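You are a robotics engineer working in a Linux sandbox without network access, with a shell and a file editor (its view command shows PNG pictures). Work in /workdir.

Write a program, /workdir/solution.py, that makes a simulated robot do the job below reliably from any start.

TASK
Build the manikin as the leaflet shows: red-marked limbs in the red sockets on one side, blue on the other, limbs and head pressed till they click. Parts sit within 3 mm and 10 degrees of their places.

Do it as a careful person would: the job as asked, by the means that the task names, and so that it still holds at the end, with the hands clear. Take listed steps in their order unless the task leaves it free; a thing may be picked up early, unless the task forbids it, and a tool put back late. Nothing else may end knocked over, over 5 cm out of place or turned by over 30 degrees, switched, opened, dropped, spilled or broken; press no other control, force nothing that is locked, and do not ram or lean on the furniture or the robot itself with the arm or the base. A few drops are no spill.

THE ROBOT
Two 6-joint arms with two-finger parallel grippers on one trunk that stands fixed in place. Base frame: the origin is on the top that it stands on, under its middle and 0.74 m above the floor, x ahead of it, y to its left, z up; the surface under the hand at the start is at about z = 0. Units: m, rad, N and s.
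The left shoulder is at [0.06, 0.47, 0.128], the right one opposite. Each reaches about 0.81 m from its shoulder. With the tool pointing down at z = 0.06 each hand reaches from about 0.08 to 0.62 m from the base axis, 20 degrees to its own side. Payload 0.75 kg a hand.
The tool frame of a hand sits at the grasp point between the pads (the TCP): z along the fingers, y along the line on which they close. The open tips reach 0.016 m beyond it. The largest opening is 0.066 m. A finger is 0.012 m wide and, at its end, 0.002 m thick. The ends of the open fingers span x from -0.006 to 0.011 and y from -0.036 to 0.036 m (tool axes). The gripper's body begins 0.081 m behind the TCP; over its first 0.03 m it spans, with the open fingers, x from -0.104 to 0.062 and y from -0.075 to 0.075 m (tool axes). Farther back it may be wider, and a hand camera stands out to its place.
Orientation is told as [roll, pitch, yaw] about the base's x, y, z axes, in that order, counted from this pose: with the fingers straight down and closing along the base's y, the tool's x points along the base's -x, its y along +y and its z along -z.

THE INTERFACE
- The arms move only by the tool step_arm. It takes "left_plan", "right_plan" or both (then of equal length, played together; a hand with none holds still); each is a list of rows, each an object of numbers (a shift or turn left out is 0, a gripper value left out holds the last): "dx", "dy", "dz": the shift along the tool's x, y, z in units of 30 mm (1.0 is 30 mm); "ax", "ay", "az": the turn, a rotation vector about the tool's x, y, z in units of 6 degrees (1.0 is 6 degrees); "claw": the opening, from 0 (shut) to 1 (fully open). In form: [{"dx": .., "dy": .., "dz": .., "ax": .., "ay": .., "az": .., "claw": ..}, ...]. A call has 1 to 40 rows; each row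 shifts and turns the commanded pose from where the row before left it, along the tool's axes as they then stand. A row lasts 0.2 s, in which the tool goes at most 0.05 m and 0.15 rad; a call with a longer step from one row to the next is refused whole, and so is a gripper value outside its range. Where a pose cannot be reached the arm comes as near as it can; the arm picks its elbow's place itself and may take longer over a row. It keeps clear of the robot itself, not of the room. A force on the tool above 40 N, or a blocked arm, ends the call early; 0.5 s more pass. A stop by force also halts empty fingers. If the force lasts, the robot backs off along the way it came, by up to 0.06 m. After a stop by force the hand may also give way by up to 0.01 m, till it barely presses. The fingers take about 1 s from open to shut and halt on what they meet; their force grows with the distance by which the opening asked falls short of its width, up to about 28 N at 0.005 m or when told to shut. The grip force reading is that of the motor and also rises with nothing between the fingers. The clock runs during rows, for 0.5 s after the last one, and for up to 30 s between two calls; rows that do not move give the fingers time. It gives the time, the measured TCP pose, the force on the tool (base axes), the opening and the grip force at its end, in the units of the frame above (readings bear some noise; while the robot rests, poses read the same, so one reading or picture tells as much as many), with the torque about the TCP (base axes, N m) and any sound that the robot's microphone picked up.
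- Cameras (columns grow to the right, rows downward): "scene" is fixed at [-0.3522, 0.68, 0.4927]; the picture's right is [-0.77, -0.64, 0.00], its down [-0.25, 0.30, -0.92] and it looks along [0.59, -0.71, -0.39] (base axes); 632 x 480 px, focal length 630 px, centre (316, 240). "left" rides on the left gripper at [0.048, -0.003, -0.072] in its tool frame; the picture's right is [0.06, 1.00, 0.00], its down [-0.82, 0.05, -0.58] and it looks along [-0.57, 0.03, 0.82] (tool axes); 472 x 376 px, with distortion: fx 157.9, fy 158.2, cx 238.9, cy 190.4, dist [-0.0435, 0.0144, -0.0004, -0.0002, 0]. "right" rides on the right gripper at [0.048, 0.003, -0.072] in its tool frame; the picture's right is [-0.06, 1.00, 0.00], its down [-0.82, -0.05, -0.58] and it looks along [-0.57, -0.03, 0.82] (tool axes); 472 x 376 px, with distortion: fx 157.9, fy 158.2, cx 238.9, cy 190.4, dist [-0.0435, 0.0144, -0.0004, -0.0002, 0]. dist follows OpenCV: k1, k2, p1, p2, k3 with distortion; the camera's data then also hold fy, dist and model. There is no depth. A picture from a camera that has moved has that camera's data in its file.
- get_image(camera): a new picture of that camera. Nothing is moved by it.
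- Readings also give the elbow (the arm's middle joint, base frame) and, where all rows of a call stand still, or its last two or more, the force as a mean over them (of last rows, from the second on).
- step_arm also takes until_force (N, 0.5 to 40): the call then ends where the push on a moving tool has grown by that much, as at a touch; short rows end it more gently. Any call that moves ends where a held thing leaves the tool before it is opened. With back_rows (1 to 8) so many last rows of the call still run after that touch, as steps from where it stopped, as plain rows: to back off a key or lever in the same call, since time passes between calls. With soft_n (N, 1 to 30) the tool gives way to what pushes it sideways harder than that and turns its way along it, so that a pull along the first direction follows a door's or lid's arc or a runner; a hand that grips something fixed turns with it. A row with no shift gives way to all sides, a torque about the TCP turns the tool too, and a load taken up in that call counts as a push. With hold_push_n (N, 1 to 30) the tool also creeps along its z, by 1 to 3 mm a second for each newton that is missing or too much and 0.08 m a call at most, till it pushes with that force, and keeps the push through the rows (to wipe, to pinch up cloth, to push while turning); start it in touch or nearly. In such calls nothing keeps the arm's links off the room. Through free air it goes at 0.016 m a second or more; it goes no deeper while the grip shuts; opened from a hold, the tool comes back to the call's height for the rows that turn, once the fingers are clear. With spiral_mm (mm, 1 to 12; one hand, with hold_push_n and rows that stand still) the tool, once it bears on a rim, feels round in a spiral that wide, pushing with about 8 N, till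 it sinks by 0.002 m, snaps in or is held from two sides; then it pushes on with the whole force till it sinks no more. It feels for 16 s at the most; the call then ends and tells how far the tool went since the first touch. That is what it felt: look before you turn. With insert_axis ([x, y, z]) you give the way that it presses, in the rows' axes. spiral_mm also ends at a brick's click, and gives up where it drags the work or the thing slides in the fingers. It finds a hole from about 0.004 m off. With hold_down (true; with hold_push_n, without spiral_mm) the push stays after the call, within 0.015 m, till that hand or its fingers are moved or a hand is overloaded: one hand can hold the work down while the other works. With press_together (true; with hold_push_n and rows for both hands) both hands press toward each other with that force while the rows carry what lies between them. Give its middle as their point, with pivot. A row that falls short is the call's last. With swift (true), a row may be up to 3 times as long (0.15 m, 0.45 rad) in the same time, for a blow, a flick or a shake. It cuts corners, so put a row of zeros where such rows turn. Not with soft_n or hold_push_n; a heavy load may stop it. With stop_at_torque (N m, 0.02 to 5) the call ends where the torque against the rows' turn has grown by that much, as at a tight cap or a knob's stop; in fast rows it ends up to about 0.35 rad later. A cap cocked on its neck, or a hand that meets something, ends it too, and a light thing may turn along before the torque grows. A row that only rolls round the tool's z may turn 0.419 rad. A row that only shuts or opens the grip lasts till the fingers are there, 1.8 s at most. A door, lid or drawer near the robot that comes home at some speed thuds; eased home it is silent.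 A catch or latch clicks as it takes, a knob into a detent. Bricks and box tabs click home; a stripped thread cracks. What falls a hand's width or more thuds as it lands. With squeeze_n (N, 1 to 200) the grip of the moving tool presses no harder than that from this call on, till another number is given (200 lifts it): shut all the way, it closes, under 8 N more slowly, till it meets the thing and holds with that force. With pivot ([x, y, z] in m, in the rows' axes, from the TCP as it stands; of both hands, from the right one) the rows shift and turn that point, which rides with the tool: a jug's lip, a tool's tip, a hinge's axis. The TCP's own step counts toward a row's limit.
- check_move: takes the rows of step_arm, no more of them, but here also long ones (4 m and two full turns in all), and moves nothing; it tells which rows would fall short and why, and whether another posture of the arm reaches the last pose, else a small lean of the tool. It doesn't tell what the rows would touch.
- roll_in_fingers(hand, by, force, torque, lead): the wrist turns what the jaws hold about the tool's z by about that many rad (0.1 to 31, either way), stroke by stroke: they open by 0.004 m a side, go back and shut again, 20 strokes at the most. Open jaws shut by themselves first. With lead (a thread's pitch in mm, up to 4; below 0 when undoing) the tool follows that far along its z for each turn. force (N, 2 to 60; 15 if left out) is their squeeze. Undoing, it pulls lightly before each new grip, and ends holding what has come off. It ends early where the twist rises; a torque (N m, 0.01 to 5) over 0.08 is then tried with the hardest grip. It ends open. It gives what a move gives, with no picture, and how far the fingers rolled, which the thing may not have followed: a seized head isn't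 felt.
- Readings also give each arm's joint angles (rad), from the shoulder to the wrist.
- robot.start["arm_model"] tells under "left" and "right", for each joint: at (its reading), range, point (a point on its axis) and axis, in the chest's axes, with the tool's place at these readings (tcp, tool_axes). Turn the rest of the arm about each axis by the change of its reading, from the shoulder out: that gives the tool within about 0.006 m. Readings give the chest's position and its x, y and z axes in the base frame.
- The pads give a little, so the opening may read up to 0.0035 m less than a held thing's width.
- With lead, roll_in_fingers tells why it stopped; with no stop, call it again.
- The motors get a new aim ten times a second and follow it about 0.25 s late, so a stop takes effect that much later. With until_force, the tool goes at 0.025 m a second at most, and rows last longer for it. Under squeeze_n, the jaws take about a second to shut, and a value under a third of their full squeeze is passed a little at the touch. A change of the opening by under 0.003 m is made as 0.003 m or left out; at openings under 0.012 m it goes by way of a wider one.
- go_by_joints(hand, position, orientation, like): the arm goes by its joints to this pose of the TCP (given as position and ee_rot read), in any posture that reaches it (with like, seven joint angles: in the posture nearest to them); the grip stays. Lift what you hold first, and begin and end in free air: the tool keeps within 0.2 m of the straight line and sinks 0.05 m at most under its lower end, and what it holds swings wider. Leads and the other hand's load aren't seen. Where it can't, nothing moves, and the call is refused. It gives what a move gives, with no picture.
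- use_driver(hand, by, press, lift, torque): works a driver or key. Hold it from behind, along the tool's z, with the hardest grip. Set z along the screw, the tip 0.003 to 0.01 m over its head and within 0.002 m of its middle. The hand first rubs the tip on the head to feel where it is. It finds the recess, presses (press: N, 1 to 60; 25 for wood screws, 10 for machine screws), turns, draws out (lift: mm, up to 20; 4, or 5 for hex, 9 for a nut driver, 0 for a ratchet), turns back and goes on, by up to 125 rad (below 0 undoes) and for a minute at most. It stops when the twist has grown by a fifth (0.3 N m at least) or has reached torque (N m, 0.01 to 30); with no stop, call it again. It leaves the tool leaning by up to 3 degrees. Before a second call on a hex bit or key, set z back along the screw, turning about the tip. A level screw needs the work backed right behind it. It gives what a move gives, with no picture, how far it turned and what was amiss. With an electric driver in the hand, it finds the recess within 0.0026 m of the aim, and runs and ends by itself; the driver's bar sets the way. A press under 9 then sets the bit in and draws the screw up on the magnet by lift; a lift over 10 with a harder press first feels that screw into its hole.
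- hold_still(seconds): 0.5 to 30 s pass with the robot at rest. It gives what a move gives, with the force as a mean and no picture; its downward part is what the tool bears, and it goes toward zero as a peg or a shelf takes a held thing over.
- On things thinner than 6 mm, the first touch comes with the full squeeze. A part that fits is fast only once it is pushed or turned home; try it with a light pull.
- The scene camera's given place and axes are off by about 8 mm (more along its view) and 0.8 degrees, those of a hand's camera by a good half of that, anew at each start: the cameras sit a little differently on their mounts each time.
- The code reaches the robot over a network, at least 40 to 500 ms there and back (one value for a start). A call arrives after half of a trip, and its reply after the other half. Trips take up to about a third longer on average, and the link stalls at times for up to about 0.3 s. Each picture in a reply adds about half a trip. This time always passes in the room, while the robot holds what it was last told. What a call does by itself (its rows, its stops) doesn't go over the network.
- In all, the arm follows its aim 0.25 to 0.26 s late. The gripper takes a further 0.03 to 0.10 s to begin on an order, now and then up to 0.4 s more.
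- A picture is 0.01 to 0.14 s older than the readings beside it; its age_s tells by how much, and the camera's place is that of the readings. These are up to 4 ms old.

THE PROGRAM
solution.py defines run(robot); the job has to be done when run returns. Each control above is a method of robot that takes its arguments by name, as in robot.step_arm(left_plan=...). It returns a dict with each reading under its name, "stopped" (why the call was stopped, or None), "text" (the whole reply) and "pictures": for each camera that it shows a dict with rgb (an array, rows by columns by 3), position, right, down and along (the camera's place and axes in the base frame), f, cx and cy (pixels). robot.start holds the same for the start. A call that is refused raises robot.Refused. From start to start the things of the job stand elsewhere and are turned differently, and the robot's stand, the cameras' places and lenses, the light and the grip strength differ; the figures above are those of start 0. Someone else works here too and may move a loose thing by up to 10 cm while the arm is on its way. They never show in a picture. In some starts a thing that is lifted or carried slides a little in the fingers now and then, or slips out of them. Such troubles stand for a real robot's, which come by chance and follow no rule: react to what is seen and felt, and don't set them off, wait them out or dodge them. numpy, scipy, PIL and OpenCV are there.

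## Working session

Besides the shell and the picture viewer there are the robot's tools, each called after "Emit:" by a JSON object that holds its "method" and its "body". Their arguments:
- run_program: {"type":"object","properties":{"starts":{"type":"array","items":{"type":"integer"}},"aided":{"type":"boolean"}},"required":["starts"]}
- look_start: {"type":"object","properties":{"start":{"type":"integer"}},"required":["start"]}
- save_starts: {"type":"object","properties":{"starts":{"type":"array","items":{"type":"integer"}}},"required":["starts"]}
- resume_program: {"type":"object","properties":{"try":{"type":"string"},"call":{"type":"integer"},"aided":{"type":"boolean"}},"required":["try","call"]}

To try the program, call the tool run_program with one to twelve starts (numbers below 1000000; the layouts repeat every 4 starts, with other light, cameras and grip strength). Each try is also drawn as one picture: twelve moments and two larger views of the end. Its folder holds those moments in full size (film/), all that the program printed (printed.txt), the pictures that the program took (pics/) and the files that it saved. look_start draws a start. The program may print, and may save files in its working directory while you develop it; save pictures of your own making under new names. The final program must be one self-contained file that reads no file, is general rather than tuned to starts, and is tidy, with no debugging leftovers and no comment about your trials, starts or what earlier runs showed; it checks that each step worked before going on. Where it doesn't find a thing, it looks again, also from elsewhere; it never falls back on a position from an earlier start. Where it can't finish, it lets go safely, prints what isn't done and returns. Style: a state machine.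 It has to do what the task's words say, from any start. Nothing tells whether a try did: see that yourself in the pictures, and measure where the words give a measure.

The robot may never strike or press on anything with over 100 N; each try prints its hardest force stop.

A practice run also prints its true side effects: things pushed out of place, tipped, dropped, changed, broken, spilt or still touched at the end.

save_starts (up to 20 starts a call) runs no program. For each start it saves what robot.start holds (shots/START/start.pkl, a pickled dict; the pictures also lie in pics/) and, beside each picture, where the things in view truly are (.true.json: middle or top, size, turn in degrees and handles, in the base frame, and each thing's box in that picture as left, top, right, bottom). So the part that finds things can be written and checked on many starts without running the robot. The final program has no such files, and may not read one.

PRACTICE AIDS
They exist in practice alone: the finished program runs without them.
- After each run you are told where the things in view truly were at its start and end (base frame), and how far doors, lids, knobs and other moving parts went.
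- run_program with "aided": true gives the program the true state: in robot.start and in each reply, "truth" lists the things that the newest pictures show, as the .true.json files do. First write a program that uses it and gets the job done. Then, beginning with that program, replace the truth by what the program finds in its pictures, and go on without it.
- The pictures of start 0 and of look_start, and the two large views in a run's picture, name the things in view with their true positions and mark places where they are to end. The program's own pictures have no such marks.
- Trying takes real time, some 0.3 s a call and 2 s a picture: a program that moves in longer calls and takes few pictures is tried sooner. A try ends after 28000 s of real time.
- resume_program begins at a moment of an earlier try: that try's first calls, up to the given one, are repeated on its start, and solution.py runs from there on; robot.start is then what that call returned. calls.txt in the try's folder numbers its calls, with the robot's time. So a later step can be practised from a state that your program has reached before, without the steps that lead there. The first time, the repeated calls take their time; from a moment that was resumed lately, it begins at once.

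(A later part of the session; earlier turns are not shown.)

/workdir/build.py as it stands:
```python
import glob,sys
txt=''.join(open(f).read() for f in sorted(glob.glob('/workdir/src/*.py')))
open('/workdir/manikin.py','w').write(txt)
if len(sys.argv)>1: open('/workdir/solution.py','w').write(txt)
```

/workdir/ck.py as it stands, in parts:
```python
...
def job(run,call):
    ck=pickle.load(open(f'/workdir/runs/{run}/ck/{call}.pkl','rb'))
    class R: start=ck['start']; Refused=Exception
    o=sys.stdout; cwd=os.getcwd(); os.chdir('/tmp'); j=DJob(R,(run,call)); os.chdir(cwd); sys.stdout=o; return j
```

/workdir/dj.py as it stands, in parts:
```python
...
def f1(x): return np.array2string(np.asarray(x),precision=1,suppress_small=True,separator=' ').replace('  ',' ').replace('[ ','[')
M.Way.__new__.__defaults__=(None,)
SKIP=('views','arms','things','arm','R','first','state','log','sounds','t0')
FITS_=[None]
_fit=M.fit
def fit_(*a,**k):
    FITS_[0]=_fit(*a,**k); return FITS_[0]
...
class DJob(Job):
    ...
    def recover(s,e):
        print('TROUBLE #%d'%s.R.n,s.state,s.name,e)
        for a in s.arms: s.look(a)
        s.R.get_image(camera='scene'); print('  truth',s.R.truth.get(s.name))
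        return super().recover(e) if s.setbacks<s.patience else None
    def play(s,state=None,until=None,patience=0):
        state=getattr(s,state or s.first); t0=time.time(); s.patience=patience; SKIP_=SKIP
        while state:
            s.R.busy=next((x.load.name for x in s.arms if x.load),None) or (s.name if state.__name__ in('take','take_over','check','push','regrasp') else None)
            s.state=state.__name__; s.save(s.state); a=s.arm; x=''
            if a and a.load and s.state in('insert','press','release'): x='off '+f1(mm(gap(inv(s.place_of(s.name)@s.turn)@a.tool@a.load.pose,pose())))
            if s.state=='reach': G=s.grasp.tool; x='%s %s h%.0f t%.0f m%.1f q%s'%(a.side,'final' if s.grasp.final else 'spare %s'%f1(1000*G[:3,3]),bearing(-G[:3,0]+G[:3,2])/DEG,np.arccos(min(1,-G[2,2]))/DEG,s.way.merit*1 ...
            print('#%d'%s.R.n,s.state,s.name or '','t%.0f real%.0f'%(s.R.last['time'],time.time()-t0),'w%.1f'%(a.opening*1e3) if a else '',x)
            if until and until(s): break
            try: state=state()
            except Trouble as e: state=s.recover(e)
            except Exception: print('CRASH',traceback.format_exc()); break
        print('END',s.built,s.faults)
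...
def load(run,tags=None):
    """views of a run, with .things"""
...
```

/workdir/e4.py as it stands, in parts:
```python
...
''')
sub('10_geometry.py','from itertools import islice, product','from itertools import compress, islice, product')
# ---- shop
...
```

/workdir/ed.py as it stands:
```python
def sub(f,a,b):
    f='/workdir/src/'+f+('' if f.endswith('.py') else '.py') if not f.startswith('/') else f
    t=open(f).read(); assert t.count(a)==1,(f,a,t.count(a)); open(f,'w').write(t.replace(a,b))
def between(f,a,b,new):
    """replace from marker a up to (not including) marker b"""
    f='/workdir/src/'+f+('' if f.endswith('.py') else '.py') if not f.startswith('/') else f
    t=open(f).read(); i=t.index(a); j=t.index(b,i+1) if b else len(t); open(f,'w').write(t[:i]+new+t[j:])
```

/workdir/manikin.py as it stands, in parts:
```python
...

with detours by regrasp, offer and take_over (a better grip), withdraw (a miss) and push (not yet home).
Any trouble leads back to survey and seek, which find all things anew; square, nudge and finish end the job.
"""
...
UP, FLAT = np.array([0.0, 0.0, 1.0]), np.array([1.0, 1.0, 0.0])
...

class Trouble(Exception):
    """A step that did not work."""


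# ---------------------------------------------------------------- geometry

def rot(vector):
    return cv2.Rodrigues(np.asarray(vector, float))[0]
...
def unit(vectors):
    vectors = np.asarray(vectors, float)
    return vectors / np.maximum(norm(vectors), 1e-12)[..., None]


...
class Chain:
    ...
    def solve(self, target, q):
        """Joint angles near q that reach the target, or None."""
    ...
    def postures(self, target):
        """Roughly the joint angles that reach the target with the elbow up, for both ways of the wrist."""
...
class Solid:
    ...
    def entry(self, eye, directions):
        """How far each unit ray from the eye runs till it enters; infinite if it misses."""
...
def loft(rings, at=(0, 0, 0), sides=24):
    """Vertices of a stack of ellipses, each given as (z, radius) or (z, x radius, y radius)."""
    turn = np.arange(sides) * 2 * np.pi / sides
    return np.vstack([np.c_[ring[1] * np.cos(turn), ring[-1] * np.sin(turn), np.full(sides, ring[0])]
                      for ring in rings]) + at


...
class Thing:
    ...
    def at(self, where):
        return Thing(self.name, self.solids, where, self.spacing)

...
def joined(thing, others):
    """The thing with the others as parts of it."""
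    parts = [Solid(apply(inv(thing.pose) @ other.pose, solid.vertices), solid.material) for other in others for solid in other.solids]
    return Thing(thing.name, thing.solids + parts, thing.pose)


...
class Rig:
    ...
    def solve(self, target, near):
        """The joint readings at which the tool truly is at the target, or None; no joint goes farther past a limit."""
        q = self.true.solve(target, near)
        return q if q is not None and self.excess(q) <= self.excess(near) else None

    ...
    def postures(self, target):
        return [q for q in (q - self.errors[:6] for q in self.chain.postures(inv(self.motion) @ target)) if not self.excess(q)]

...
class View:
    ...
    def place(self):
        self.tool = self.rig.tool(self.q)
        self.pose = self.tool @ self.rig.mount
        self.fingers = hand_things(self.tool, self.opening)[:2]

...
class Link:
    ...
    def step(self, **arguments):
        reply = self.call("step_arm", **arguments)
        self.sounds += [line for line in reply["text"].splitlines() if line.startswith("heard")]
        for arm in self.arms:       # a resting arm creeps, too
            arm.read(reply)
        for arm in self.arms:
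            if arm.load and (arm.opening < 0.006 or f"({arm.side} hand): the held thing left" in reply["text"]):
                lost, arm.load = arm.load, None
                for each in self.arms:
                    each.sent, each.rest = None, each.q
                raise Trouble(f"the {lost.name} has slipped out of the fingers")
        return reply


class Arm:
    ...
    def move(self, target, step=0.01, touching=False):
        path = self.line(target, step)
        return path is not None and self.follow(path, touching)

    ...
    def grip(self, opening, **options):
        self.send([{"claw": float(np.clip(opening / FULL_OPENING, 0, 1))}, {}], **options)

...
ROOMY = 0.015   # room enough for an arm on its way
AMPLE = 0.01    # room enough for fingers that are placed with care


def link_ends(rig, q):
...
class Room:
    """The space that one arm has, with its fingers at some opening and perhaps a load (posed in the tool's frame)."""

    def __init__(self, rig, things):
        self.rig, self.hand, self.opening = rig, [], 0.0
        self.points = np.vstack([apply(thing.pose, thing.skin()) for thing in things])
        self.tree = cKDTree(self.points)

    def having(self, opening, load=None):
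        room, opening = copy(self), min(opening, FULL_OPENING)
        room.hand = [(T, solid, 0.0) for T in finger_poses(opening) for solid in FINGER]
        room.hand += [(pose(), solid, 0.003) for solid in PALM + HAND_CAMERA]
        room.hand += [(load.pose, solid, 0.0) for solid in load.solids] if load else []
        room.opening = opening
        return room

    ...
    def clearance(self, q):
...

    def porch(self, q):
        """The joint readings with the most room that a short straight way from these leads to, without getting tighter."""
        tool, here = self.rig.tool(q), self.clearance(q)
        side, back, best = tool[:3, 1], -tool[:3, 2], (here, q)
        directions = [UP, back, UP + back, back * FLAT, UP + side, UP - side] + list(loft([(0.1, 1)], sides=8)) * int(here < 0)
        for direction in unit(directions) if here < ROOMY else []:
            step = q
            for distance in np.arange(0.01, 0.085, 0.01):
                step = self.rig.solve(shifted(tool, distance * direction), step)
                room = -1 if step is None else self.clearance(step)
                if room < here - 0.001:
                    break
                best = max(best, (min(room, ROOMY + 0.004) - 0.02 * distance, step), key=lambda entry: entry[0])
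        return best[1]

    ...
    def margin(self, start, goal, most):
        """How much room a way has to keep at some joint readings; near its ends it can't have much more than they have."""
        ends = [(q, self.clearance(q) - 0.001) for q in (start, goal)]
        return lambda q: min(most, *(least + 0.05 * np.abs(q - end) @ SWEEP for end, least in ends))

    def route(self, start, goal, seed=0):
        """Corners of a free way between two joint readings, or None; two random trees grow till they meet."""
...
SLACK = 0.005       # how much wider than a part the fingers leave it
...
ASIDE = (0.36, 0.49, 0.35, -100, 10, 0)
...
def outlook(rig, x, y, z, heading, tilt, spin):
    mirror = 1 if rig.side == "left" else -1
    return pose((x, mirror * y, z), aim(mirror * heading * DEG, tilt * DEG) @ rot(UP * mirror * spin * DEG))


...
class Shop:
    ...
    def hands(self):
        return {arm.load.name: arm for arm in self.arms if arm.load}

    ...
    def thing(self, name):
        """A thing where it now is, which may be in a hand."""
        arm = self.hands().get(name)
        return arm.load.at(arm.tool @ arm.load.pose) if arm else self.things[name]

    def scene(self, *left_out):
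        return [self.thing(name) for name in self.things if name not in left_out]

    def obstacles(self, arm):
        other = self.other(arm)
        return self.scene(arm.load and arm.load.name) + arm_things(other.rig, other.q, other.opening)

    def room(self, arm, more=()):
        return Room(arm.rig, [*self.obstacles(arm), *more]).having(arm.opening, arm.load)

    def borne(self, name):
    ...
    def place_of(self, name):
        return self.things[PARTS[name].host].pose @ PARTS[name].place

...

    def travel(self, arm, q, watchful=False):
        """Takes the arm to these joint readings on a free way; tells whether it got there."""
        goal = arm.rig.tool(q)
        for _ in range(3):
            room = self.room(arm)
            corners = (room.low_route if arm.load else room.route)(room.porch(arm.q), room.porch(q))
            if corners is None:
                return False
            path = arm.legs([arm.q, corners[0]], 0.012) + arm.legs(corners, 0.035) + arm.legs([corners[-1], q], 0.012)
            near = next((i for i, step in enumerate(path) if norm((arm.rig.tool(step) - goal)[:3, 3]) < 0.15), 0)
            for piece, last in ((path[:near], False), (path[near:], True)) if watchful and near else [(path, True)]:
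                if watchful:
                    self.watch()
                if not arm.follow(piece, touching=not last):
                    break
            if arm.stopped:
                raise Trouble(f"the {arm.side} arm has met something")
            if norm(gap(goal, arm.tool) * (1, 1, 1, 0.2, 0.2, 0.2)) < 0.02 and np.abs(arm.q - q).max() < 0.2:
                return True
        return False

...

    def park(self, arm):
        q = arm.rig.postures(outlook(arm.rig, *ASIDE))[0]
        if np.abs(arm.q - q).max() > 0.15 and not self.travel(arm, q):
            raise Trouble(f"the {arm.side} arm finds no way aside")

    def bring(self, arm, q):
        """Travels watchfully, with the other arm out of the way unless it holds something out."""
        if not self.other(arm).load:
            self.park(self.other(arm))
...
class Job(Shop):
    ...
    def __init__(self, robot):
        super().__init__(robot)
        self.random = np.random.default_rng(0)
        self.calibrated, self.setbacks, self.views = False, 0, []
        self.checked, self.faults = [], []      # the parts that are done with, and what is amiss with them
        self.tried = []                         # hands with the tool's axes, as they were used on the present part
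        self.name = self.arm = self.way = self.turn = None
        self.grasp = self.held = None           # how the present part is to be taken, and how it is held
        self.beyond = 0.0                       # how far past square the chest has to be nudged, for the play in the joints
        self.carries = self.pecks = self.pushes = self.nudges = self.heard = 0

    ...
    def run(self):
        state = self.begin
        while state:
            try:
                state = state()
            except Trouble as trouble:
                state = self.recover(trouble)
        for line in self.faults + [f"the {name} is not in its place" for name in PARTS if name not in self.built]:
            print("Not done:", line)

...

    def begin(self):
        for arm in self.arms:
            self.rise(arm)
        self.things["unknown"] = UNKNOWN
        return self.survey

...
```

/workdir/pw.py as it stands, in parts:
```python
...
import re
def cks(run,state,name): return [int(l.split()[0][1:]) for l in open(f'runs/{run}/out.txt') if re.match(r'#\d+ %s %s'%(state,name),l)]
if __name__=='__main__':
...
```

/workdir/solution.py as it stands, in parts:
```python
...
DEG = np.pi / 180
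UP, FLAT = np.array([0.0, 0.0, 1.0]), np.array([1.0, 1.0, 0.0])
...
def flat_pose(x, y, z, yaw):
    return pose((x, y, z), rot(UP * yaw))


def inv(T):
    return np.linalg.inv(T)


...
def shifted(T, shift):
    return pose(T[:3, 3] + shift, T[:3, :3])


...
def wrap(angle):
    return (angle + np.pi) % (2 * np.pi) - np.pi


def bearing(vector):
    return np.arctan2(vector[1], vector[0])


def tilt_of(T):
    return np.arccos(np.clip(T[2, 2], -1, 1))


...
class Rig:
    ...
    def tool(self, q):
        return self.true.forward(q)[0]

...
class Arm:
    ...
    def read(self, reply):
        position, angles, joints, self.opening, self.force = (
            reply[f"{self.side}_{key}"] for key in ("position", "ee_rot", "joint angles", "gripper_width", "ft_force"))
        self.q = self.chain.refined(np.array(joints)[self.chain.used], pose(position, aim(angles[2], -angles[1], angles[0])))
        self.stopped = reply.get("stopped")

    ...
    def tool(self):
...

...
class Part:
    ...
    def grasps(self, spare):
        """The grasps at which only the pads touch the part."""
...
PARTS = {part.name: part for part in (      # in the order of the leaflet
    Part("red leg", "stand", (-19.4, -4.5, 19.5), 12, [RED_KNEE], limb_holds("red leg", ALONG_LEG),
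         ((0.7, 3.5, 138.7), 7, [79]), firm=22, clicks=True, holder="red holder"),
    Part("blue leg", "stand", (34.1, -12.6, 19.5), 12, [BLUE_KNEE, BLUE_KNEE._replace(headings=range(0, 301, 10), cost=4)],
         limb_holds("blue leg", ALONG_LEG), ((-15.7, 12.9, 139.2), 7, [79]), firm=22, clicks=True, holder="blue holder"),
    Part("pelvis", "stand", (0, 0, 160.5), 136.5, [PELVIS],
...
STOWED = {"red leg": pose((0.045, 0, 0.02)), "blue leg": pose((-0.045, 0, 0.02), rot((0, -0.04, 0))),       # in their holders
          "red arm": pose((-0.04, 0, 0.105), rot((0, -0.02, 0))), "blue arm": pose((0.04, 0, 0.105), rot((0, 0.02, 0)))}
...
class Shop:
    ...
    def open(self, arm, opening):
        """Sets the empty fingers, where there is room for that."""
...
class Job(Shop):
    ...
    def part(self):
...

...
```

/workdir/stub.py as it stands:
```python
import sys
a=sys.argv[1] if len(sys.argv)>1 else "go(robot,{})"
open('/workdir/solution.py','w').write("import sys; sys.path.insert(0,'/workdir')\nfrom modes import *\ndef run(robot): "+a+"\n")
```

```bash
cd /workdir && export OMP_NUM_THREADS=1 && python - <<'E'
from ed import *
sub('10_geometry','''class Trouble(Exception):
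    """A step that did not work."""
''','''class Trouble(Exception):
    """A step that did not work."""


class Slip(Exception):
    """A part has left the fingers; it comes with the arm, and with the part where it was last held."""
''')
sub('10_geometry','''with detours by regrasp, offer and take_over (a better grip), withdraw (a miss) and push (not yet home).
''','''with detours by regrasp, offer and take_over (a better grip), withdraw (a miss), push (not yet home) and free (a slip).
''')
sub('30_arm','''                raise Trouble(f"the {lost.name} has slipped out of the fingers")
''','''                raise Slip(arm, lost.at(arm.tool @ lost.pose))
''')
sub('70_job','''        self.grasp = self.held = None           # how the present part is to be taken, and how it is held
''','''        self.grasp = self.held = None           # how the present part is to be taken, and how it is held
        self.lost = None                        # the part that has slipped, where it was last held
''')
sub('70_job','''                state = state()
            except Trouble as trouble:
''','''                state = state()
            except Slip as slip:
                (self.arm, self.lost), state = slip.args, self.free
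            except Trouble as trouble:
''')
sub('70_job','''    def begin(self):
''','''    def free(self):
        """Opens the fingers after a slip, before they move: the part may be caught between their shanks.

        Till it is found again, the hands keep clear of where it was taken, where it was last held, and its place.
        """
        arm = self.arm
        has_room = Room(arm.rig, self.scene(self.name)).having(self.held.opening).clearance(arm.q) > 0.002
        arm.grip(self.held.opening if has_room else self.held.width + SLACK)
        self.things["unknown"] = joined(self.lost, [self.lost.at(self.place_of(self.name))])
        raise Trouble(f"the {self.name} has slipped out of the fingers")

    def begin(self):
''')
sub('/workdir/dj.py','''            except Trouble as e: state=s.recover(e)
''','''            except Slip as e: (s.arm,s.lost),state=e.args,s.free
            except Trouble as e: state=s.recover(e)
''')
sub('/workdir/dj.py',"SKIP=('views',","SKIP=('lost','views',")
E
python build.py && python -c "import manikin" && sed -n 1,200p src/27_find.py
```

```text
# ---------------------------------------------------------------- finding things on the table

CELL = 0.005
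FIELD = np.array([(-0.2, -0.5, CELL), (0.68, 0.5, 0.16)])       # corners of the space that is searched
FOUND = 0.2     # how well a thing has to fit to count as found
ROUND, REVERSIBLE = ("waist", "neck", "head"), ("waist", "neck")
ANY_YAW = np.arange(0, 360, 8)
YAWS = {"leaflet": np.arange(-140, -39, 2), "pelvis": np.arange(-180, 0, 8), **dict.fromkeys(ROUND, np.zeros(1))}


def measure_cast(views):
    """The tint of one camera's views, from the colour of the table."""
    points = np.mgrid[0:0.4:0.01, -0.35:0.35:0.01, 0:1].reshape(3, -1).T
    logs = []
    for view in views:
        x, y = np.round(view.project(points[view.contains(points)])).astype(int).T
        logs.append(np.log(view.rgb[y, x][free_pixels(view, view.fingers)[y, x] > 0] + 10.0))
    colours = -np.diff(np.vstack(logs))
    return np.median(colours[colours[:, 0] < np.quantile(colours[:, 0], 0.8)], 0) - TABLE_COLOUR


def has_moved(thing, view, scene):
    """Whether the table shows where the foot of a thing should be."""
    solid = max(thing.solids, key=lambda solid: solid.volume)
    points = solid.surface(0.004)
    points = points[apply(thing.pose, points)[:, 2] < 0.025]
    points = points[::1 + len(points) // 300]
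    outward = unit((points @ solid.planes[:, :3].T + solid.planes[:, 3] > -0.001) @ solid.planes[:, :3])
    points = apply(thing.pose, points - 0.005 * outward)
    points = points[view.contains(points) & (norm(points - view.pose[:3, 3]) < 0.6)]
    points = points[unhidden(view.pose[:3, 3], points, scene + hand_things(view.tool, view.opening) + view.other_arm)]
    table = likeness(view, "table") * free_pixels(view, view.fingers, 10)
    return len(points) > 30 and sample(table, view.project(points)[None]).mean() > 0.06


def agreement(views, points, known=()):
    """For a 2-D array of points, the share of the views in which each looks wooden, red and blue.

    Where known things show, a view says little.
    """
    total = np.zeros((*points.shape[:2], 4), np.float32)
    for view in views:
        wooden = np.max([likeness(view, material) for material in ("wood", "holder", "base")], 0)
        layers = np.dstack([wooden, likeness(view, "red"), likeness(view, "blue"), np.ones_like(wooden)])
        layers[free_pixels(view, known, 1) == 0] = (0.04, 0, 0, 0.08)
        layers *= free_pixels(view, view.fingers)[..., None]
        for rows in (slice(first, first + 16) for first in range(0, len(points), 16)):
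            local = apply(inv(view.pose), points[rows]).astype(np.float32)
            weights = np.maximum(unit(local)[..., 2:] - 0.3, 0) / norm(local)[..., None] ** 2
            total[rows] += cv2.remap(layers, view.pixels(local).astype(np.float32), None, cv2.INTER_LINEAR) * weights
    return total[..., :3] / (total[..., 3:] + 1.5)


def marks_merit(thing, views):
    """From -1 to 1, how much more the coloured marks of a thing show their own colour than the other."""
    merits = [sign * np.subtract(*agreement(views, apply(thing.pose, [0.8 * solid.vertices + 0.2 * solid.middle]))[0, :, 1:].T).mean()
              for solid in thing.solids for sign, colour in ((1, "red"), (-1, "blue")) if solid.material == colour]
    return np.mean(merits) if merits else 0.0


def probes(thing):
    """Points in and around a thing, the first of them low and deep; for each a layer of the field, its value and a weight."""
    corners = apply(thing.pose, thing.corners)
    low, high = np.maximum(corners.min(0) - 0.012, (-1, -1, CELL)), np.minimum(corners.max(0) + 0.012, (1, 1, FIELD[1, 2] - CELL))
    strength = 0.94
    if thing.name == "leaflet":     # paper looks half like wood, and only its lower front is seen from all round
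        high, strength = np.minimum(high, (1, -0.07, 0.015)), 0.75
    points = np.random.default_rng(0).uniform(low, high, (4000, 3))
    points = points[np.abs(thing.distance(points)) < 0.015][:300]
    points = points[np.argsort(thing.distance(points) + 0.2 * points[:, 2])]
    eyes = (low + high) / 2 + loft([(0.45, 0.1), (0.35, 0.3)], sides=7) - (0, 0.3 * (strength < 0.9), 0)
    covered = strength * np.mean([~unhidden(eye, 2 * points - eye, [thing]) for eye in eyes], 0)
    groups = [(points, np.zeros(len(points), int), covered, np.full(len(points), 1 / len(points) / covered.var()))]
    groups += [(apply(thing.pose, [solid.middle]), [layer], [1.0], [0.1]) for solid in thing.solids
               for layer, colour in ((1, "red"), (2, "blue")) if solid.material == colour]
    return [np.concatenate(column) for column in zip(*groups)]


def attitudes(thing):
    """Poses in which a fallen part may lie on the table or on something low; a limb may also lean."""
    centre = np.average([solid.vertices.mean(0) for solid in thing.solids], 0, [solid.volume for solid in thing.solids])
    fine, coarse = sphere(2000), sphere(200)
    if thing.name in ROUND:
        fine = np.c_[norm(fine[:, :2]), np.zeros(len(fine)), fine[:, 2]]
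    heights, rough = (((centre - thing.corners) @ ups.T).max(0) for ups in (fine, coarse))
    rests = [(up, z) for up, height in zip(fine, heights) for z in (0, 0.02)
             if height <= heights[fine @ up > 0.94].min() and (up[2] > -0.5 or thing.name not in REVERSIBLE)]
    if thing.name in JOINTS:
        rests += [(up, 0) for up in coarse[rough < heights.min() + 0.02]]
    return [pose(UP * (z - (thing.corners @ up).min()), towards(up).T) for up, z in rests]


class Field:
    """What the views agree on, cell by cell."""

    def __init__(self, views, known=()):
        self.views, self.scene = views, []
        self.points = np.stack(np.meshgrid(*[np.arange(low, high, CELL) for low, high in FIELD.T], indexing="ij"), -1, dtype=np.float32)
        self.values = agreement(views, self.points.reshape(len(self.points), -1, 3), known).reshape(self.points.shape)
        for thing in known:
            self.claim(thing)

    def claim(self, thing):
        """Leaves what a thing fills out of later searches."""
        for points, values in zip(self.points, self.values):
            cells = (values[..., 0] > 0.25) & (norm(points - apply(thing.pose, thing.middle)) < thing.radius + 0.01)
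            if cells.any():
                values[cells] *= (thing.distance(points[cells]) > 0.005)[:, None]
        self.scene.append(thing)

    def guesses(self, thing, yaws):
        """Poses that suit a thing that is shifted and turned on the table, each with its misfit; the best come first."""
        points, layers, values, weights = probes(thing)
        anchor = points[0] * FLAT
        cells = np.argwhere(self.values[:, :, round(points[0, 2] / CELL) - 1, 0] > 0.55 * values[0])
        strides = np.array(self.values.strides) // self.values.itemsize
        offsets = [np.round((points - anchor) @ rot(UP * yaw).T / CELL - UP).astype(int) @ strides[:3] + layers for yaw in yaws]
        misfits = np.array([np.concatenate([(self.values.take(some[:, None] + offset, mode="clip") - values) ** 2 @ weights
                                            for some in np.array_split(cells @ strides[:2], 20)]) for offset in offsets])
        turns = np.array([rot(UP * yaw) @ (apply(thing.pose, thing.middle) - anchor) for yaw in yaws])
        middles = FIELD[0, :2] + CELL * cells + turns[:, None, :2]
        while misfits.min(initial=np.inf) < np.inf:
            turn, cell = np.unravel_index(misfits.argmin(), misfits.shape)
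            yield misfits[turn, cell], flat_pose(*(FIELD[0, :2] + CELL * cells[cell]), 0, yaws[turn]) @ pose(-anchor) @ thing.pose
            misfits[(norm(middles - middles[turn, cell]) < 0.03) & (np.cos(yaws - yaws[turn]) > -0.3)[:, None]] = np.inf

    def views_of(self, thing):
        """The nearest views that show a thing."""
        middle = apply(thing.pose, [thing.middle])
        views = [view for view in self.views
                 if view.contains(middle, 15)[0] and unhidden(view.pose[:3, 3], middle, view.fingers + self.scene)[0]]
        return sorted(views, key=lambda view: norm(view.pose[:3, 3] - middle[0]))[:8]

    def best_fit(self, thing, poses, spread):
        best = Fit(thing.pose, 0.0, 0)
        for where in poses:
            views = self.views_of(thing.at(where))
            found = fit([(thing.at(where), spread, thing.middle)], views, self.scene, (2, 1, 0.8))[0]
            found = found._replace(score=found.score + 0.2 * marks_merit(thing.at(found.pose), views))
            best = max(best, found, key=lambda fit: fit.score)
        return best

    def find(self, thing, before):
        """The best fit of a thing that stands upright: where it was before, or clearly better anywhere else on the table."""
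        guesses = [where for _, where in islice(self.guesses(thing, YAWS.get(thing.name, ANY_YAW) * DEG), 4)]
        anew, again = (self.best_fit(thing, poses, spread_of(3, 0.7, 0.01, 5)) for poses in (guesses, [before]))
        return anew if anew.score > max(again.score + 0.04, FOUND) or again.score <= FOUND else again

    def find_fallen(self, thing, seats):
        """The best fit of a part that may lie anyhow, or have dropped into one of its seats."""
        spread = spread_of(3, 3, 5, 5) if thing.name in JOINTS else spread_of(3, 1, 2, 5)
        guesses = [guess for T in attitudes(thing) for guess in islice(self.guesses(thing.at(T), ANY_YAW * DEG), 3)]
        poses = [where for _, where in sorted(guesses, key=lambda guess: guess[0])[:24]]
        leans = [pose(), *(pose(rotation=rot(axis)) for axis in loft([(0, 0.2)], sides=6))]
        best = self.best_fit(thing, poses + [seat @ lean for seat, lean in product(seats, leans)], spread)
        middle = pose(thing.middle)
        rolls = [best.pose @ middle @ flat_pose(0, 0, 0, roll) @ inv(middle) for roll in np.arange(0, 360, 30) * DEG]
        return best if thing.name in ROUND else self.best_fit(thing, rolls, spread)
```

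Emit:
{"method": "save_starts", "body": {"starts": [83]}}

```text
shots/83: start.pkl, pics/000_scene.true.json, pics/000_right.true.json, pics/000_left.true.json
```

```bash
cd /workdir && cat >> modes.py <<'E'
def slip83(robot):
    st=pickle.load(open('/workdir/shots/83/start.pkl','rb')); now=robot.start
    class R:
        def __getattr__(_,k): return st if k=='start' else getattr(robot,k)
    s=DJob(R()); s.R.last=now
    for a in s.arms: a.read(now); a.rest=a.q
    a=s.arms[0]; s.name='red arm'; s.arm=a
    s.things['stand'].pose=flat_pose(.283,.023,0,-97*DEG); s.things['blue holder'].pose=flat_pose(.263,-.201,0,-115*DEG); s.things['leaflet'].pose=flat_pose(.509,.065,0,-87*DEG)
    for n in list(PARTS)[:-1]: s.things[n].pose=s.place_of(n); s.built.append(n); s.checked.append(n)
    g=min(s.part.grasps(False),key=lambda g:tilt_of(a.tool@inv(g.tool))+abs(wrap(bearing((a.tool@inv(g.tool))[:3,0])+56*DEG))); s.held=s.grasp=g
    s.lost=s.things['red arm'].at(a.tool@inv(g.tool)); old=shifted(s.lost.pose,-UP*.02); s.things['red arm'].pose=old
    H=old@inv(STOWED['red arm']); s.things['red holder'].pose=flat_pose(*H[:2,3],0,bearing(H[:3,0])); print('holder',H[:3,3],bearing(H[:3,0])/DEG)
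    s.stowed=[]; s.upset={'red arm'}; s.play('free',patience=5)
E
python stub.py "slip83(robot)"; cat solution.py
```

```text
import sys; sys.path.insert(0,'/workdir')
from modes import *
def run(robot): slip83(robot)
```

Emit:
{"method": "resume_program", "body": {"try": "042_start83", "call": 684, "aided": true}}

```text
start 83: the program ran to its end; ended at 1229 s after 19 calls; force stops 0; side effects: none; picture: runs/045_start83/film.png
truly, at the start (base frame, m): manikin stand middle [0.282, 0.024, 0.149], turned -93.0 degrees; manikin pelvis middle [0.166, -0.008, 0.016], turned -77.0 degrees; manikin waist ball middle [0.108, 0.078, 0.009], turned -115.0 degrees; manikin chest middle [0.154, 0.269, 0.029], turned -79.0 degrees; manikin neck middle [0.164, -0.104, 0.008], turned -115.0 degrees; straight manikin leg middle [0.316, 0.171, 0.084], turned -56.0 degrees; bent manikin leg middle [0.287, -0.147, 0.084], turned -114.0 degrees; raised manikin arm middle [0.254, 0.268, 0.15], turned -56.0 degrees; hanging manikin arm middle [0.231, -0.256, 0.07], turned -114.0 degrees; manikin head middle [0.152, -0.272, 0.02], turned -74.0 degrees; leaflet middle [0.509, 0.065, 0.133], turned -87.0 degrees; limb holder middle [0.262, -0.198, 0.053], turned -114.0 degrees; limb holder middle [0.293, 0.209, 0.053], turned -56.0 degrees
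truly, at the end (base frame, m): manikin stand middle [0.283, 0.023, 0.149], turned -97.0 degrees; manikin pelvis middle [0.283, 0.023, 0.177], turned -96.0 degrees; manikin waist ball middle [0.283, 0.022, 0.202], turned -36.0 degrees; manikin chest middle [0.283, 0.023, 0.24], turned -97.0 degrees; manikin neck middle [0.283, 0.023, 0.277], turned -139.0 degrees; straight manikin leg middle [0.279, 0.042, 0.084], turned -98.0 degrees; bent manikin leg middle [0.269, -0.001, 0.084], turned -98.0 degrees; raised manikin arm middle [0.254, 0.272, 0.15], turned -62.0 degrees; hanging manikin arm middle [0.269, -0.035, 0.219], turned -97.0 degrees; manikin head middle [0.283, 0.023, 0.304], turned 31.0 degrees; limb holder middle [0.286, 0.209, 0.053], turned -62.0 degrees; leaflet middle [0.509, 0.065, 0.133], turned -87.0 degrees; ink pad middle [0.065, -0.72, 0.147], turned -90.0 degrees; limb holder middle [0.263, -0.201, 0.053], turned -115.0 degrees
```

```bash
cd /workdir && cut -c1-220 runs/045_start83/out.txt; ls runs | tail -4
```

```text
holder [0.31 0.22 0.01] -57.328993820161756
#0 free red arm t1212 real0 w2.0 
TROUBLE #1 free red arm the red arm has slipped out of the fingers
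  truth {'name': 'raised manikin arm', 'centre': [0.254, 0.272, 0.15], 'size': [0.074, 0.02, 0.119], 'yaw': -62.0, 'tilt': 3, 'foot_top_z': [0.089, 0.211]}
Trouble: the red arm has slipped out of the fingers
#4 survey red arm t1213 real4 w37.3 
TROUBLE #4 survey red arm the left arm finds no way aside
  truth {'name': 'raised manikin arm', 'centre': [0.254, 0.272, 0.15], 'size': [0.074, 0.02, 0.119], 'yaw': -62.0, 'tilt': 3, 'foot_top_z': [0.089, 0.211]}
Trouble: the left arm finds no way aside
#7 survey red arm t1213 real9 w37.3 
TROUBLE #7 survey red arm the left arm finds no way aside
  truth {'name': 'raised manikin arm', 'centre': [0.254, 0.272, 0.15], 'size': [0.074, 0.02, 0.119], 'yaw': -62.0, 'tilt': 3, 'foot_top_z': [0.089, 0.211]}
Trouble: the left arm finds no way aside
#10 survey red arm t1213 real14 w37.3 
TROUBLE #10 survey red arm the left arm finds no way aside
  truth {'name': 'raised manikin arm', 'centre': [0.254, 0.272, 0.15], 'size': [0.074, 0.02, 0.119], 'yaw': -62.0, 'tilt': 3, 'foot_top_z': [0.089, 0.211]}
Trouble: the left arm finds no way aside
#13 survey red arm t1213 real19 w37.3 
TROUBLE #13 survey red arm the left arm finds no way aside
  truth {'name': 'raised manikin arm', 'centre': [0.254, 0.272, 0.15], 'size': [0.074, 0.02, 0.119], 'yaw': -62.0, 'tilt': 3, 'foot_top_z': [0.089, 0.211]}
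Trouble: the left arm finds no way aside
#16 survey red arm t1213 real24 w37.3 
TROUBLE #16 survey red arm the left arm finds no way aside
  truth {'name': 'raised manikin arm', 'centre': [0.254, 0.272, 0.15], 'size': [0.074, 0.02, 0.119], 'yaw': -62.0, 'tilt': 3, 'foot_top_z': [0.089, 0.211]}
END ['red leg', 'blue leg', 'pelvis', 'waist', 'chest', 'neck', 'head', 'blue arm'] []
042_start83
042_start84
043_start83
045_start83
```

```bash
cd /workdir && export OMP_NUM_THREADS=1 && cat ck.py; ls runs/045_start83/ck; cat > t3.py <<'E'
from ck import *
s=job('045_start83',4)
a=s.arms[0]; print(a.opening, list(s.things))
E
python t3.py
```

```text
from dj import *
def job(run,call):
    ck=pickle.load(open(f'/workdir/runs/{run}/ck/{call}.pkl','rb'))
    class R: start=ck['start']; Refused=Exception
    o=sys.stdout; cwd=os.getcwd(); os.chdir('/tmp'); j=DJob(R,(run,call)); os.chdir(cwd); sys.stdout=o; return j
0.pkl
10.pkl
13.pkl
16.pkl
4.pkl
7.pkl
0.0373 ['stand', 'leaflet', 'red holder', 'blue holder', 'red leg', 'blue leg', 'pelvis', 'waist', 'chest', 'neck', 'head', 'red arm', 'blue arm', 'trunk', 'unknown']
```

```bash
cd /workdir && export OMP_NUM_THREADS=1 && cat > t3.py <<'E'
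from ck import *
s=job('045_start83',4)
a=s.arms[0]; lost=s.things['red arm'].at(s.things['unknown'].pose); s.things['unknown']=joined(lost,[lost.at(s.place_of('red arm'))])
print('held',s.held.width,s.held.opening,'tool',a.tool[:3,3],a.tool[:3,2],'q',a.q)
for n in s.things:
    print(n,'%.4f'%Room(a.rig,[s.thing(n)]).having(a.opening).clearance(a.q),end='; ')
room=s.room(a); print('\nall',room.clearance(a.q)); p=room.porch(a.q); print('porch',(a.rig.tool(p)-a.tool)[:3,3],room.clearance(p))
q=a.rig.postures(outlook(a.rig,*ASIDE))[0]; print('goal',q,room.clearance(q))
t=time.time(); print(room.route(p,room.porch(q)),time.time()-t)
for name,d in(('back',-a.tool[:3,2]),('up',UP),('upback',unit(UP-a.tool[:3,2]))):
    qq=a.q; out=[]
    for k in np.arange(.01,.125,.01):
        qq=a.rig.solve(shifted(a.tool,k*d),qq)
        if qq is None: out.append(np.nan); break
        out.append(room.clearance(qq))
    print(name,f1(1000*np.array(out)))
E
python t3.py
```

```text
held 0.019 0.037 tool [0.28 0.26 0.15] [ 0.44 -0.85 -0.3 ] q [ 0.32 -0.41  2.8  -1.15 -0.82  0.69]
stand 0.0400; leaflet 0.0400; red holder 0.0281; blue holder 0.0400; red leg 0.0400; blue leg 0.0400; pelvis 0.0400; waist 0.0400; chest 0.0400; neck 0.0400; head 0.0400; red arm 0.0084; blue arm 0.0400; trunk 0.0400; unknown 0.0061; 
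all 0.006123715639206928
porch [-0.    0.    0.05] 0.013464177499329016
goal [-0.18 -0.09  1.26  0.18  2.02 -1.85] 0.04
None 1.6315250396728516
back [7.7 9. 10.1 10.4 10.2 9.4 9. 12. 15.6 17.4 17.2 8.6]
up [8.4 8.4 11. 12.9 13.5 12.9 13.5 13.7 13.5 14. 15.8 19.4]
upback [8.  7.4 10.1 11.4 11.5 10.7 10.3 9.9 9.2 9.1 8.4 9.6]
```

```bash
cd /workdir && export OMP_NUM_THREADS=1 && for d in runs/03*/ck; do echo -n "$(dirname $d | cut -d/ -f2):$(ls $d | wc -l) "; done; echo; nproc; free -m | head -2
cat > t4.py <<'E'
from ck import *
import glob,re
def cases(run):
    for l in open(f'runs/{run}/out.txt'):
        m=re.match(r'#(\d+) (carry|insert|press|withdraw|align) (\w+( leg| arm)?)',l)
        if m: yield int(m[1]),m[2],m[3]
def porch(self,q,far):
    tool, here = self.rig.tool(q), self.clearance(q)
    side, back, best = tool[:3, 1], -tool[:3, 2], (here, q)
    directions = [UP, back, UP + back, back * FLAT, UP + side, UP - side] + list(loft([(0.1, 1)], sides=8)) * int(here < 0)
    for direction in unit(directions) if here < ROOMY else []:
        step = q
        for distance in np.arange(0.01, far, 0.01):
            step = self.rig.solve(shifted(tool, distance * direction), step)
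            room = -1 if step is None else self.clearance(step)
            if room < here - 0.001: break
            best = max(best, (min(room, ROOMY + 0.004) - 0.02 * distance, step), key=lambda entry: entry[0])
    return best[1]
def can(s,a):
    room=s.room(a); q=a.rig.postures(outlook(a.rig,*ASIDE))[0]
    if np.abs(a.q-q).max()<.15: return 'parked'
    if room.route(room.porch(a.q),room.porch(q)) is not None: return 'ok'
    p=porch(room,a.q,.17)
    return ('LONG' if room.route(room.porch(p),room.porch(q)) is not None else 'FAIL')+'(%.0f>%.0f)'%(1e3*room.clearance(a.q),1e3*room.clearance(p))
for run in sys.argv[1:]:
    seen=set()
    for n,st,name in cases(run):
        if (st,name) in seen or st in('align',): continue
        seen.add((st,name))
        try: s=job(run,n)
        except Exception as e: print('skip',n,repr(e)); continue
        if s.name not in s.hands(): continue
        a=s.hands()[s.name]; lost=s.thing(s.name); a.load=None
        a.opening=s.held.opening if Room(a.rig,s.scene(s.name)).having(s.held.opening).clearance(a.q)>.002 else s.held.width+SLACK
        s.things['unknown']=joined(lost,[lost.at(s.place_of(s.name))]); out=[]
        for b in s.arms:
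            out.append(b.side[0]+('*' if b is a else '')+':'+can(s,b)); b.q=b.rig.postures(outlook(b.rig,*ASIDE))[0]
        if any('LONG' in o or 'FAIL' in o for o in out): print(run,n,st,name,*out,flush=True)
    print(run,len(seen),'cases',flush=True)
E
ls -d runs/032*
```

```text
031_start44:100 031_start45:86 031_start46:95 031_start47:115 031_start48:106 031_start49:106 031_start50:178 031_start51:21 032_start21:23 032_start24:27 032_start29:25 032_start38:32 032_start43:25 032_start46:23 036_start37:4 037_start44:4 038_start44:4 039_start37:4 
1
               total        used        free      shared  buff/cache   available
Mem:            3984         403        3480          13         375        3581
runs/032_start21
runs/032_start24
runs/032_start29
runs/032_start38
runs/032_start43
runs/032_start46
```

```bash
cd /workdir && export OMP_NUM_THREADS=1 && time timeout 560 python t4.py 031_start44 031_start45 031_start46 031_start47 2>&1 | cut -c1-200
```

```text
031_start44 455 carry waist l*:FAIL(8>8) r:parked
031_start44 528 insert chest l*:FAIL(10>10) r:ok
031_start44 801 carry red arm l*:LONG(9>19) r:parked
031_start44 30 cases
031_start45 648 insert red arm l*:FAIL(9>9) r:ok
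031_start45 660 press red arm l*:FAIL(8>8) r:ok
031_start45 28 cases
031_start46 29 cases
031_start47 488 carry head l:parked r*:FAIL(11>11)
031_start47 29 cases
real	1m26.411s
user	1m21.775s
sys	0m0.271s
```

```bash
cd /workdir && export OMP_NUM_THREADS=1 && python - <<'E'
from ed import *
sub('35_plan','''    """The space that one arm has, with its fingers at some opening and perhaps a load (posed in the tool's frame)."""

    def __init__(self, rig, things):
        self.rig, self.hand, self.opening = rig, [], 0.0
''','''    """The space that one arm has, with its fingers at some opening and perhaps a load (posed in the tool's frame)."""

    def __init__(self, rig, things):
        self.rig, self.hand, self.opening = rig, [], 0.0
        self.pinch = 0.001      # how much tighter than at its ends a way may get
''')
sub('35_plan','if room < here - 0.001:','if room < here - self.pinch:')
sub('35_plan','ends = [(q, self.clearance(q) - 0.001) for q in (start, goal)]','ends = [(q, self.clearance(q) - self.pinch) for q in (start, goal)]')
sub('/workdir/t4.py','''    p=porch(room,a.q,.17)
    return ('LONG' if room.route(room.porch(p),room.porch(q)) is not None else 'FAIL')+'(%.0f>%.0f)'%(1e3*room.clearance(a.q),1e3*room.clearance(p))
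''','''    o='FAIL(%.0f)'%(1e3*room.clearance(a.q))
    for pinch in (.003,.005,.008):
        room.pinch=pinch; p=room.porch(a.q); o+=' %.0f:%s(%.0f)'%(1e3*pinch,'ok' if room.route(p,room.porch(q)) is not None else 'NO',1e3*room.clearance(p))
    return o
''')
E
python build.py; time timeout 570 python t4.py 031_start44 031_start45 031_start47 031_start48 031_start49 031_start50 2>&1 | cut -c1-200; cat >> t3.py <<'E'
for pinch in (.003,.005,.008):
    room.pinch=pinch; p=room.porch(a.q); print(pinch,(a.rig.tool(p)-a.tool)[:3,3],room.clearance(p),room.route(p,room.porch(q)) is not None)
E
python t3.py | tail -3
```

```text
031_start44 455 carry waist l*:FAIL(8) 3:NO(8) 5:ok(8) 8:ok(8) r:parked
031_start44 528 insert chest l*:FAIL(10) 3:ok(19) 5:ok(19) 8:ok(19) r:ok
031_start44 801 carry red arm l*:FAIL(9) 3:NO(12) 5:NO(12) 8:NO(12) r:parked
031_start44 30 cases
031_start45 648 insert red arm l*:FAIL(9) 3:NO(9) 5:ok(12) 8:ok(12) r:ok
031_start45 660 press red arm l*:FAIL(8) 3:ok(18) 5:ok(18) 8:ok(18) r:ok
031_start45 28 cases
031_start47 488 carry head l:parked r*:FAIL(11) 3:ok(23) 5:ok(23) 8:ok(23)
031_start47 29 cases
031_start48 109 insert red leg l*:FAIL(-0) 3:ok(23) 5:ok(23) 8:ok(23) r:ok
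031_start48 129 withdraw red leg l*:FAIL(-1) 3:NO(4) 5:ok(23) 8:ok(23) r:ok
031_start48 143 press red leg l*:FAIL(-2) 3:ok(18) 5:ok(18) 8:ok(18) r:ok
031_start48 1044 carry red arm l*:FAIL(9) 3:NO(12) 5:NO(12) 8:NO(12) r:parked
031_start48 30 cases
031_start49 24 cases
031_start50 683 insert chest l*:FAIL(10) 3:ok(25) 5:ok(25) 8:ok(25) r:ok
031_start50 1544 press red arm l*:FAIL(7) 3:ok(19) 5:ok(19) 8:ok(19) r:ok
031_start50 32 cases
0.003 [-0.    0.    0.05] 0.013464177499329016 False
0.005 [-0.    0.    0.05] 0.013464177499329016 False
0.008 [-0.    0.    0.05] 0.013464177499329016 False
real	2m31.294s
user	2m20.895s
sys	0m0.346s
```

```bash
cd /workdir && export OMP_NUM_THREADS=1 && python - <<'E'
from ed import *
sub('35_plan','''        self.pinch = 0.001      # how much tighter than at its ends a way may get
''','''        self.pinch = PINCH
''')
sub('35_plan','''AMPLE = 0.01    # room enough for fingers that are placed with care
''','''AMPLE = 0.01    # room enough for fingers that are placed with care
PINCH, HARD_PINCH = 0.001, 0.005        # how much tighter than at its ends a way may get: as a rule, and out of a corner
''')
sub('35_plan','def porch(self, q):','def porch(self, q, length=0.08):')
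sub('35_plan','np.arange(0.01, 0.085, 0.01)','np.arange(0.01, length + 0.005, 0.01)')
sub('50_shop','''    def room(self, arm, more=()):
        return Room(arm.rig, [*self.obstacles(arm), *more]).having(arm.opening, arm.load)
''','''    def room(self, arm, more=(), pinch=PINCH):
        return Room(arm.rig, [*self.obstacles(arm), *more], pinch).having(arm.opening, arm.load)
''')
sub('35_plan','''    def __init__(self, rig, things):
        self.rig, self.hand, self.opening = rig, [], 0.0
        self.pinch = PINCH
''','''    def __init__(self, rig, things, pinch=PINCH):
        self.rig, self.pinch, self.hand, self.opening = rig, pinch, [], 0.0
''')
sub('50_shop','def travel(self, arm, q, watchful=False):','def travel(self, arm, q, watchful=False, pinch=PINCH):')
sub('50_shop','''            room = self.room(arm)
            corners =''','''            room = self.room(arm, pinch=pinch)
            corners =''')
sub('50_shop','''    def park(self, arm):
        q = arm.rig.postures(outlook(arm.rig, *ASIDE))[0]
        if np.abs(arm.q - q).max() > 0.15 and not self.travel(arm, q):
            raise Trouble(f"the {arm.side} arm finds no way aside")
''','''    def park(self, arm):
        """Takes the arm aside; a hand that is hemmed in first makes a long, straight move out."""
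        q = arm.rig.postures(outlook(arm.rig, *ASIDE))[0]
        if np.abs(arm.q - q).max() > 0.15 and not self.travel(arm, q):
            arm.move(arm.rig.tool(self.room(arm, pinch=HARD_PINCH).porch(arm.q, 0.16)))
            if not self.travel(arm, q, pinch=HARD_PINCH):
                raise Trouble(f"the {arm.side} arm finds no way aside")
''')
between('/workdir/t4.py',"    o='FAIL(%.0f)'","for run in sys.argv",'''    room.pinch=HARD_PINCH; p=room.porch(a.q,.16)
    return ('LONG' if room.route(room.porch(p),room.porch(q)) is not None else 'FAIL')+'(%.0f>%.0f %s)'%(1e3*room.clearance(a.q),1e3*room.clearance(p),f1(100*(a.rig.tool(p)-a.tool)[:3,3]))
''')
E
python build.py; time timeout 570 python t4.py 031_start44 031_start45 031_start46 031_start47 031_start48 031_start49 031_start50 2>&1 | cut -c1-200
```

```text
031_start44 455 carry waist l*:LONG(8>21 [5.6 7.3 7.7]) r:parked
031_start44 528 insert chest l*:LONG(10>19 [-0.1 1.7 4.7]) r:ok
031_start44 801 carry red arm l*:LONG(9>19 [-0. 0. 14.]) r:parked
031_start44 30 cases
031_start45 648 insert red arm l*:LONG(9>21 [-0.7 9. -0. ]) r:ok
031_start45 660 press red arm l*:LONG(8>21 [-0.6 8.8 1.7]) r:ok
031_start45 28 cases
031_start46 29 cases
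031_start47 488 carry head l:parked r*:LONG(11>23 [-1.6 2.8 3.8])
031_start47 29 cases
031_start48 109 insert red leg l*:LONG(-0>23 [3. 2.6 6.9]) r:ok
031_start48 129 withdraw red leg l*:LONG(-1>23 [2.8 2.8 6.9]) r:ok
031_start48 143 press red leg l*:LONG(-2>22 [3.5 3.5 8.7]) r:ok
031_start48 1044 carry red arm l*:LONG(9>19 [-0. 0. 14.]) r:parked
031_start48 30 cases
031_start49 24 cases
031_start50 683 insert chest l*:LONG(10>25 [0.4 3.2 5.1]) r:ok
031_start50 1544 press red arm l*:LONG(7>19 [1.4 7.9 -0. ]) r:ok
031_start50 32 cases
real	2m19.489s
user	2m12.822s
sys	0m0.394s
```

Emit:
{"method": "resume_program", "body": {"try": "042_start83", "call": 684, "aided": true}}

```text
start 83: the program ran to its end; ended at 2401 s after 464 calls; force stops 1, the hardest at 40 N; side effects: mk arm red is still touched; picture: runs/046_start83/film.png
truly, at the start (base frame, m): manikin stand middle [0.282, 0.024, 0.149], turned -93.0 degrees; manikin pelvis middle [0.166, -0.008, 0.016], turned -77.0 degrees; manikin waist ball middle [0.108, 0.078, 0.009], turned -115.0 degrees; manikin chest middle [0.154, 0.269, 0.029], turned -79.0 degrees; manikin neck middle [0.164, -0.104, 0.008], turned -115.0 degrees; straight manikin leg middle [0.316, 0.171, 0.084], turned -56.0 degrees; bent manikin leg middle [0.287, -0.147, 0.084], turned -114.0 degrees; raised manikin arm middle [0.254, 0.268, 0.15], turned -56.0 degrees; hanging manikin arm middle [0.231, -0.256, 0.07], turned -114.0 degrees; manikin head middle [0.152, -0.272, 0.02], turned -74.0 degrees; leaflet middle [0.509, 0.065, 0.133], turned -87.0 degrees; limb holder middle [0.262, -0.198, 0.053], turned -114.0 degrees; limb holder middle [0.293, 0.209, 0.053], turned -56.0 degrees
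truly, at the end (base frame, m): manikin stand middle [0.283, 0.023, 0.149], turned -97.0 degrees; manikin pelvis middle [0.283, 0.023, 0.177], turned -96.0 degrees; manikin waist ball middle [0.283, 0.022, 0.202], turned -36.0 degrees; manikin chest middle [0.283, 0.023, 0.24], turned -97.0 degrees; manikin neck middle [0.283, 0.023, 0.277], turned -139.0 degrees; straight manikin leg middle [0.279, 0.042, 0.084], turned -98.0 degrees; bent manikin leg middle [0.269, -0.001, 0.084], turned -98.0 degrees; raised manikin arm middle [0.193, 0.202, 0.15], turned -34.0 degrees; hanging manikin arm middle [0.269, -0.035, 0.22], turned -97.0 degrees; manikin head middle [0.283, 0.023, 0.304], turned 31.0 degrees; limb holder middle [0.254, 0.166, 0.053], turned -34.0 degrees; leaflet middle [0.509, 0.065, 0.133], turned -87.0 degrees; limb holder middle [0.263, -0.201, 0.053], turned -115.0 degrees
```

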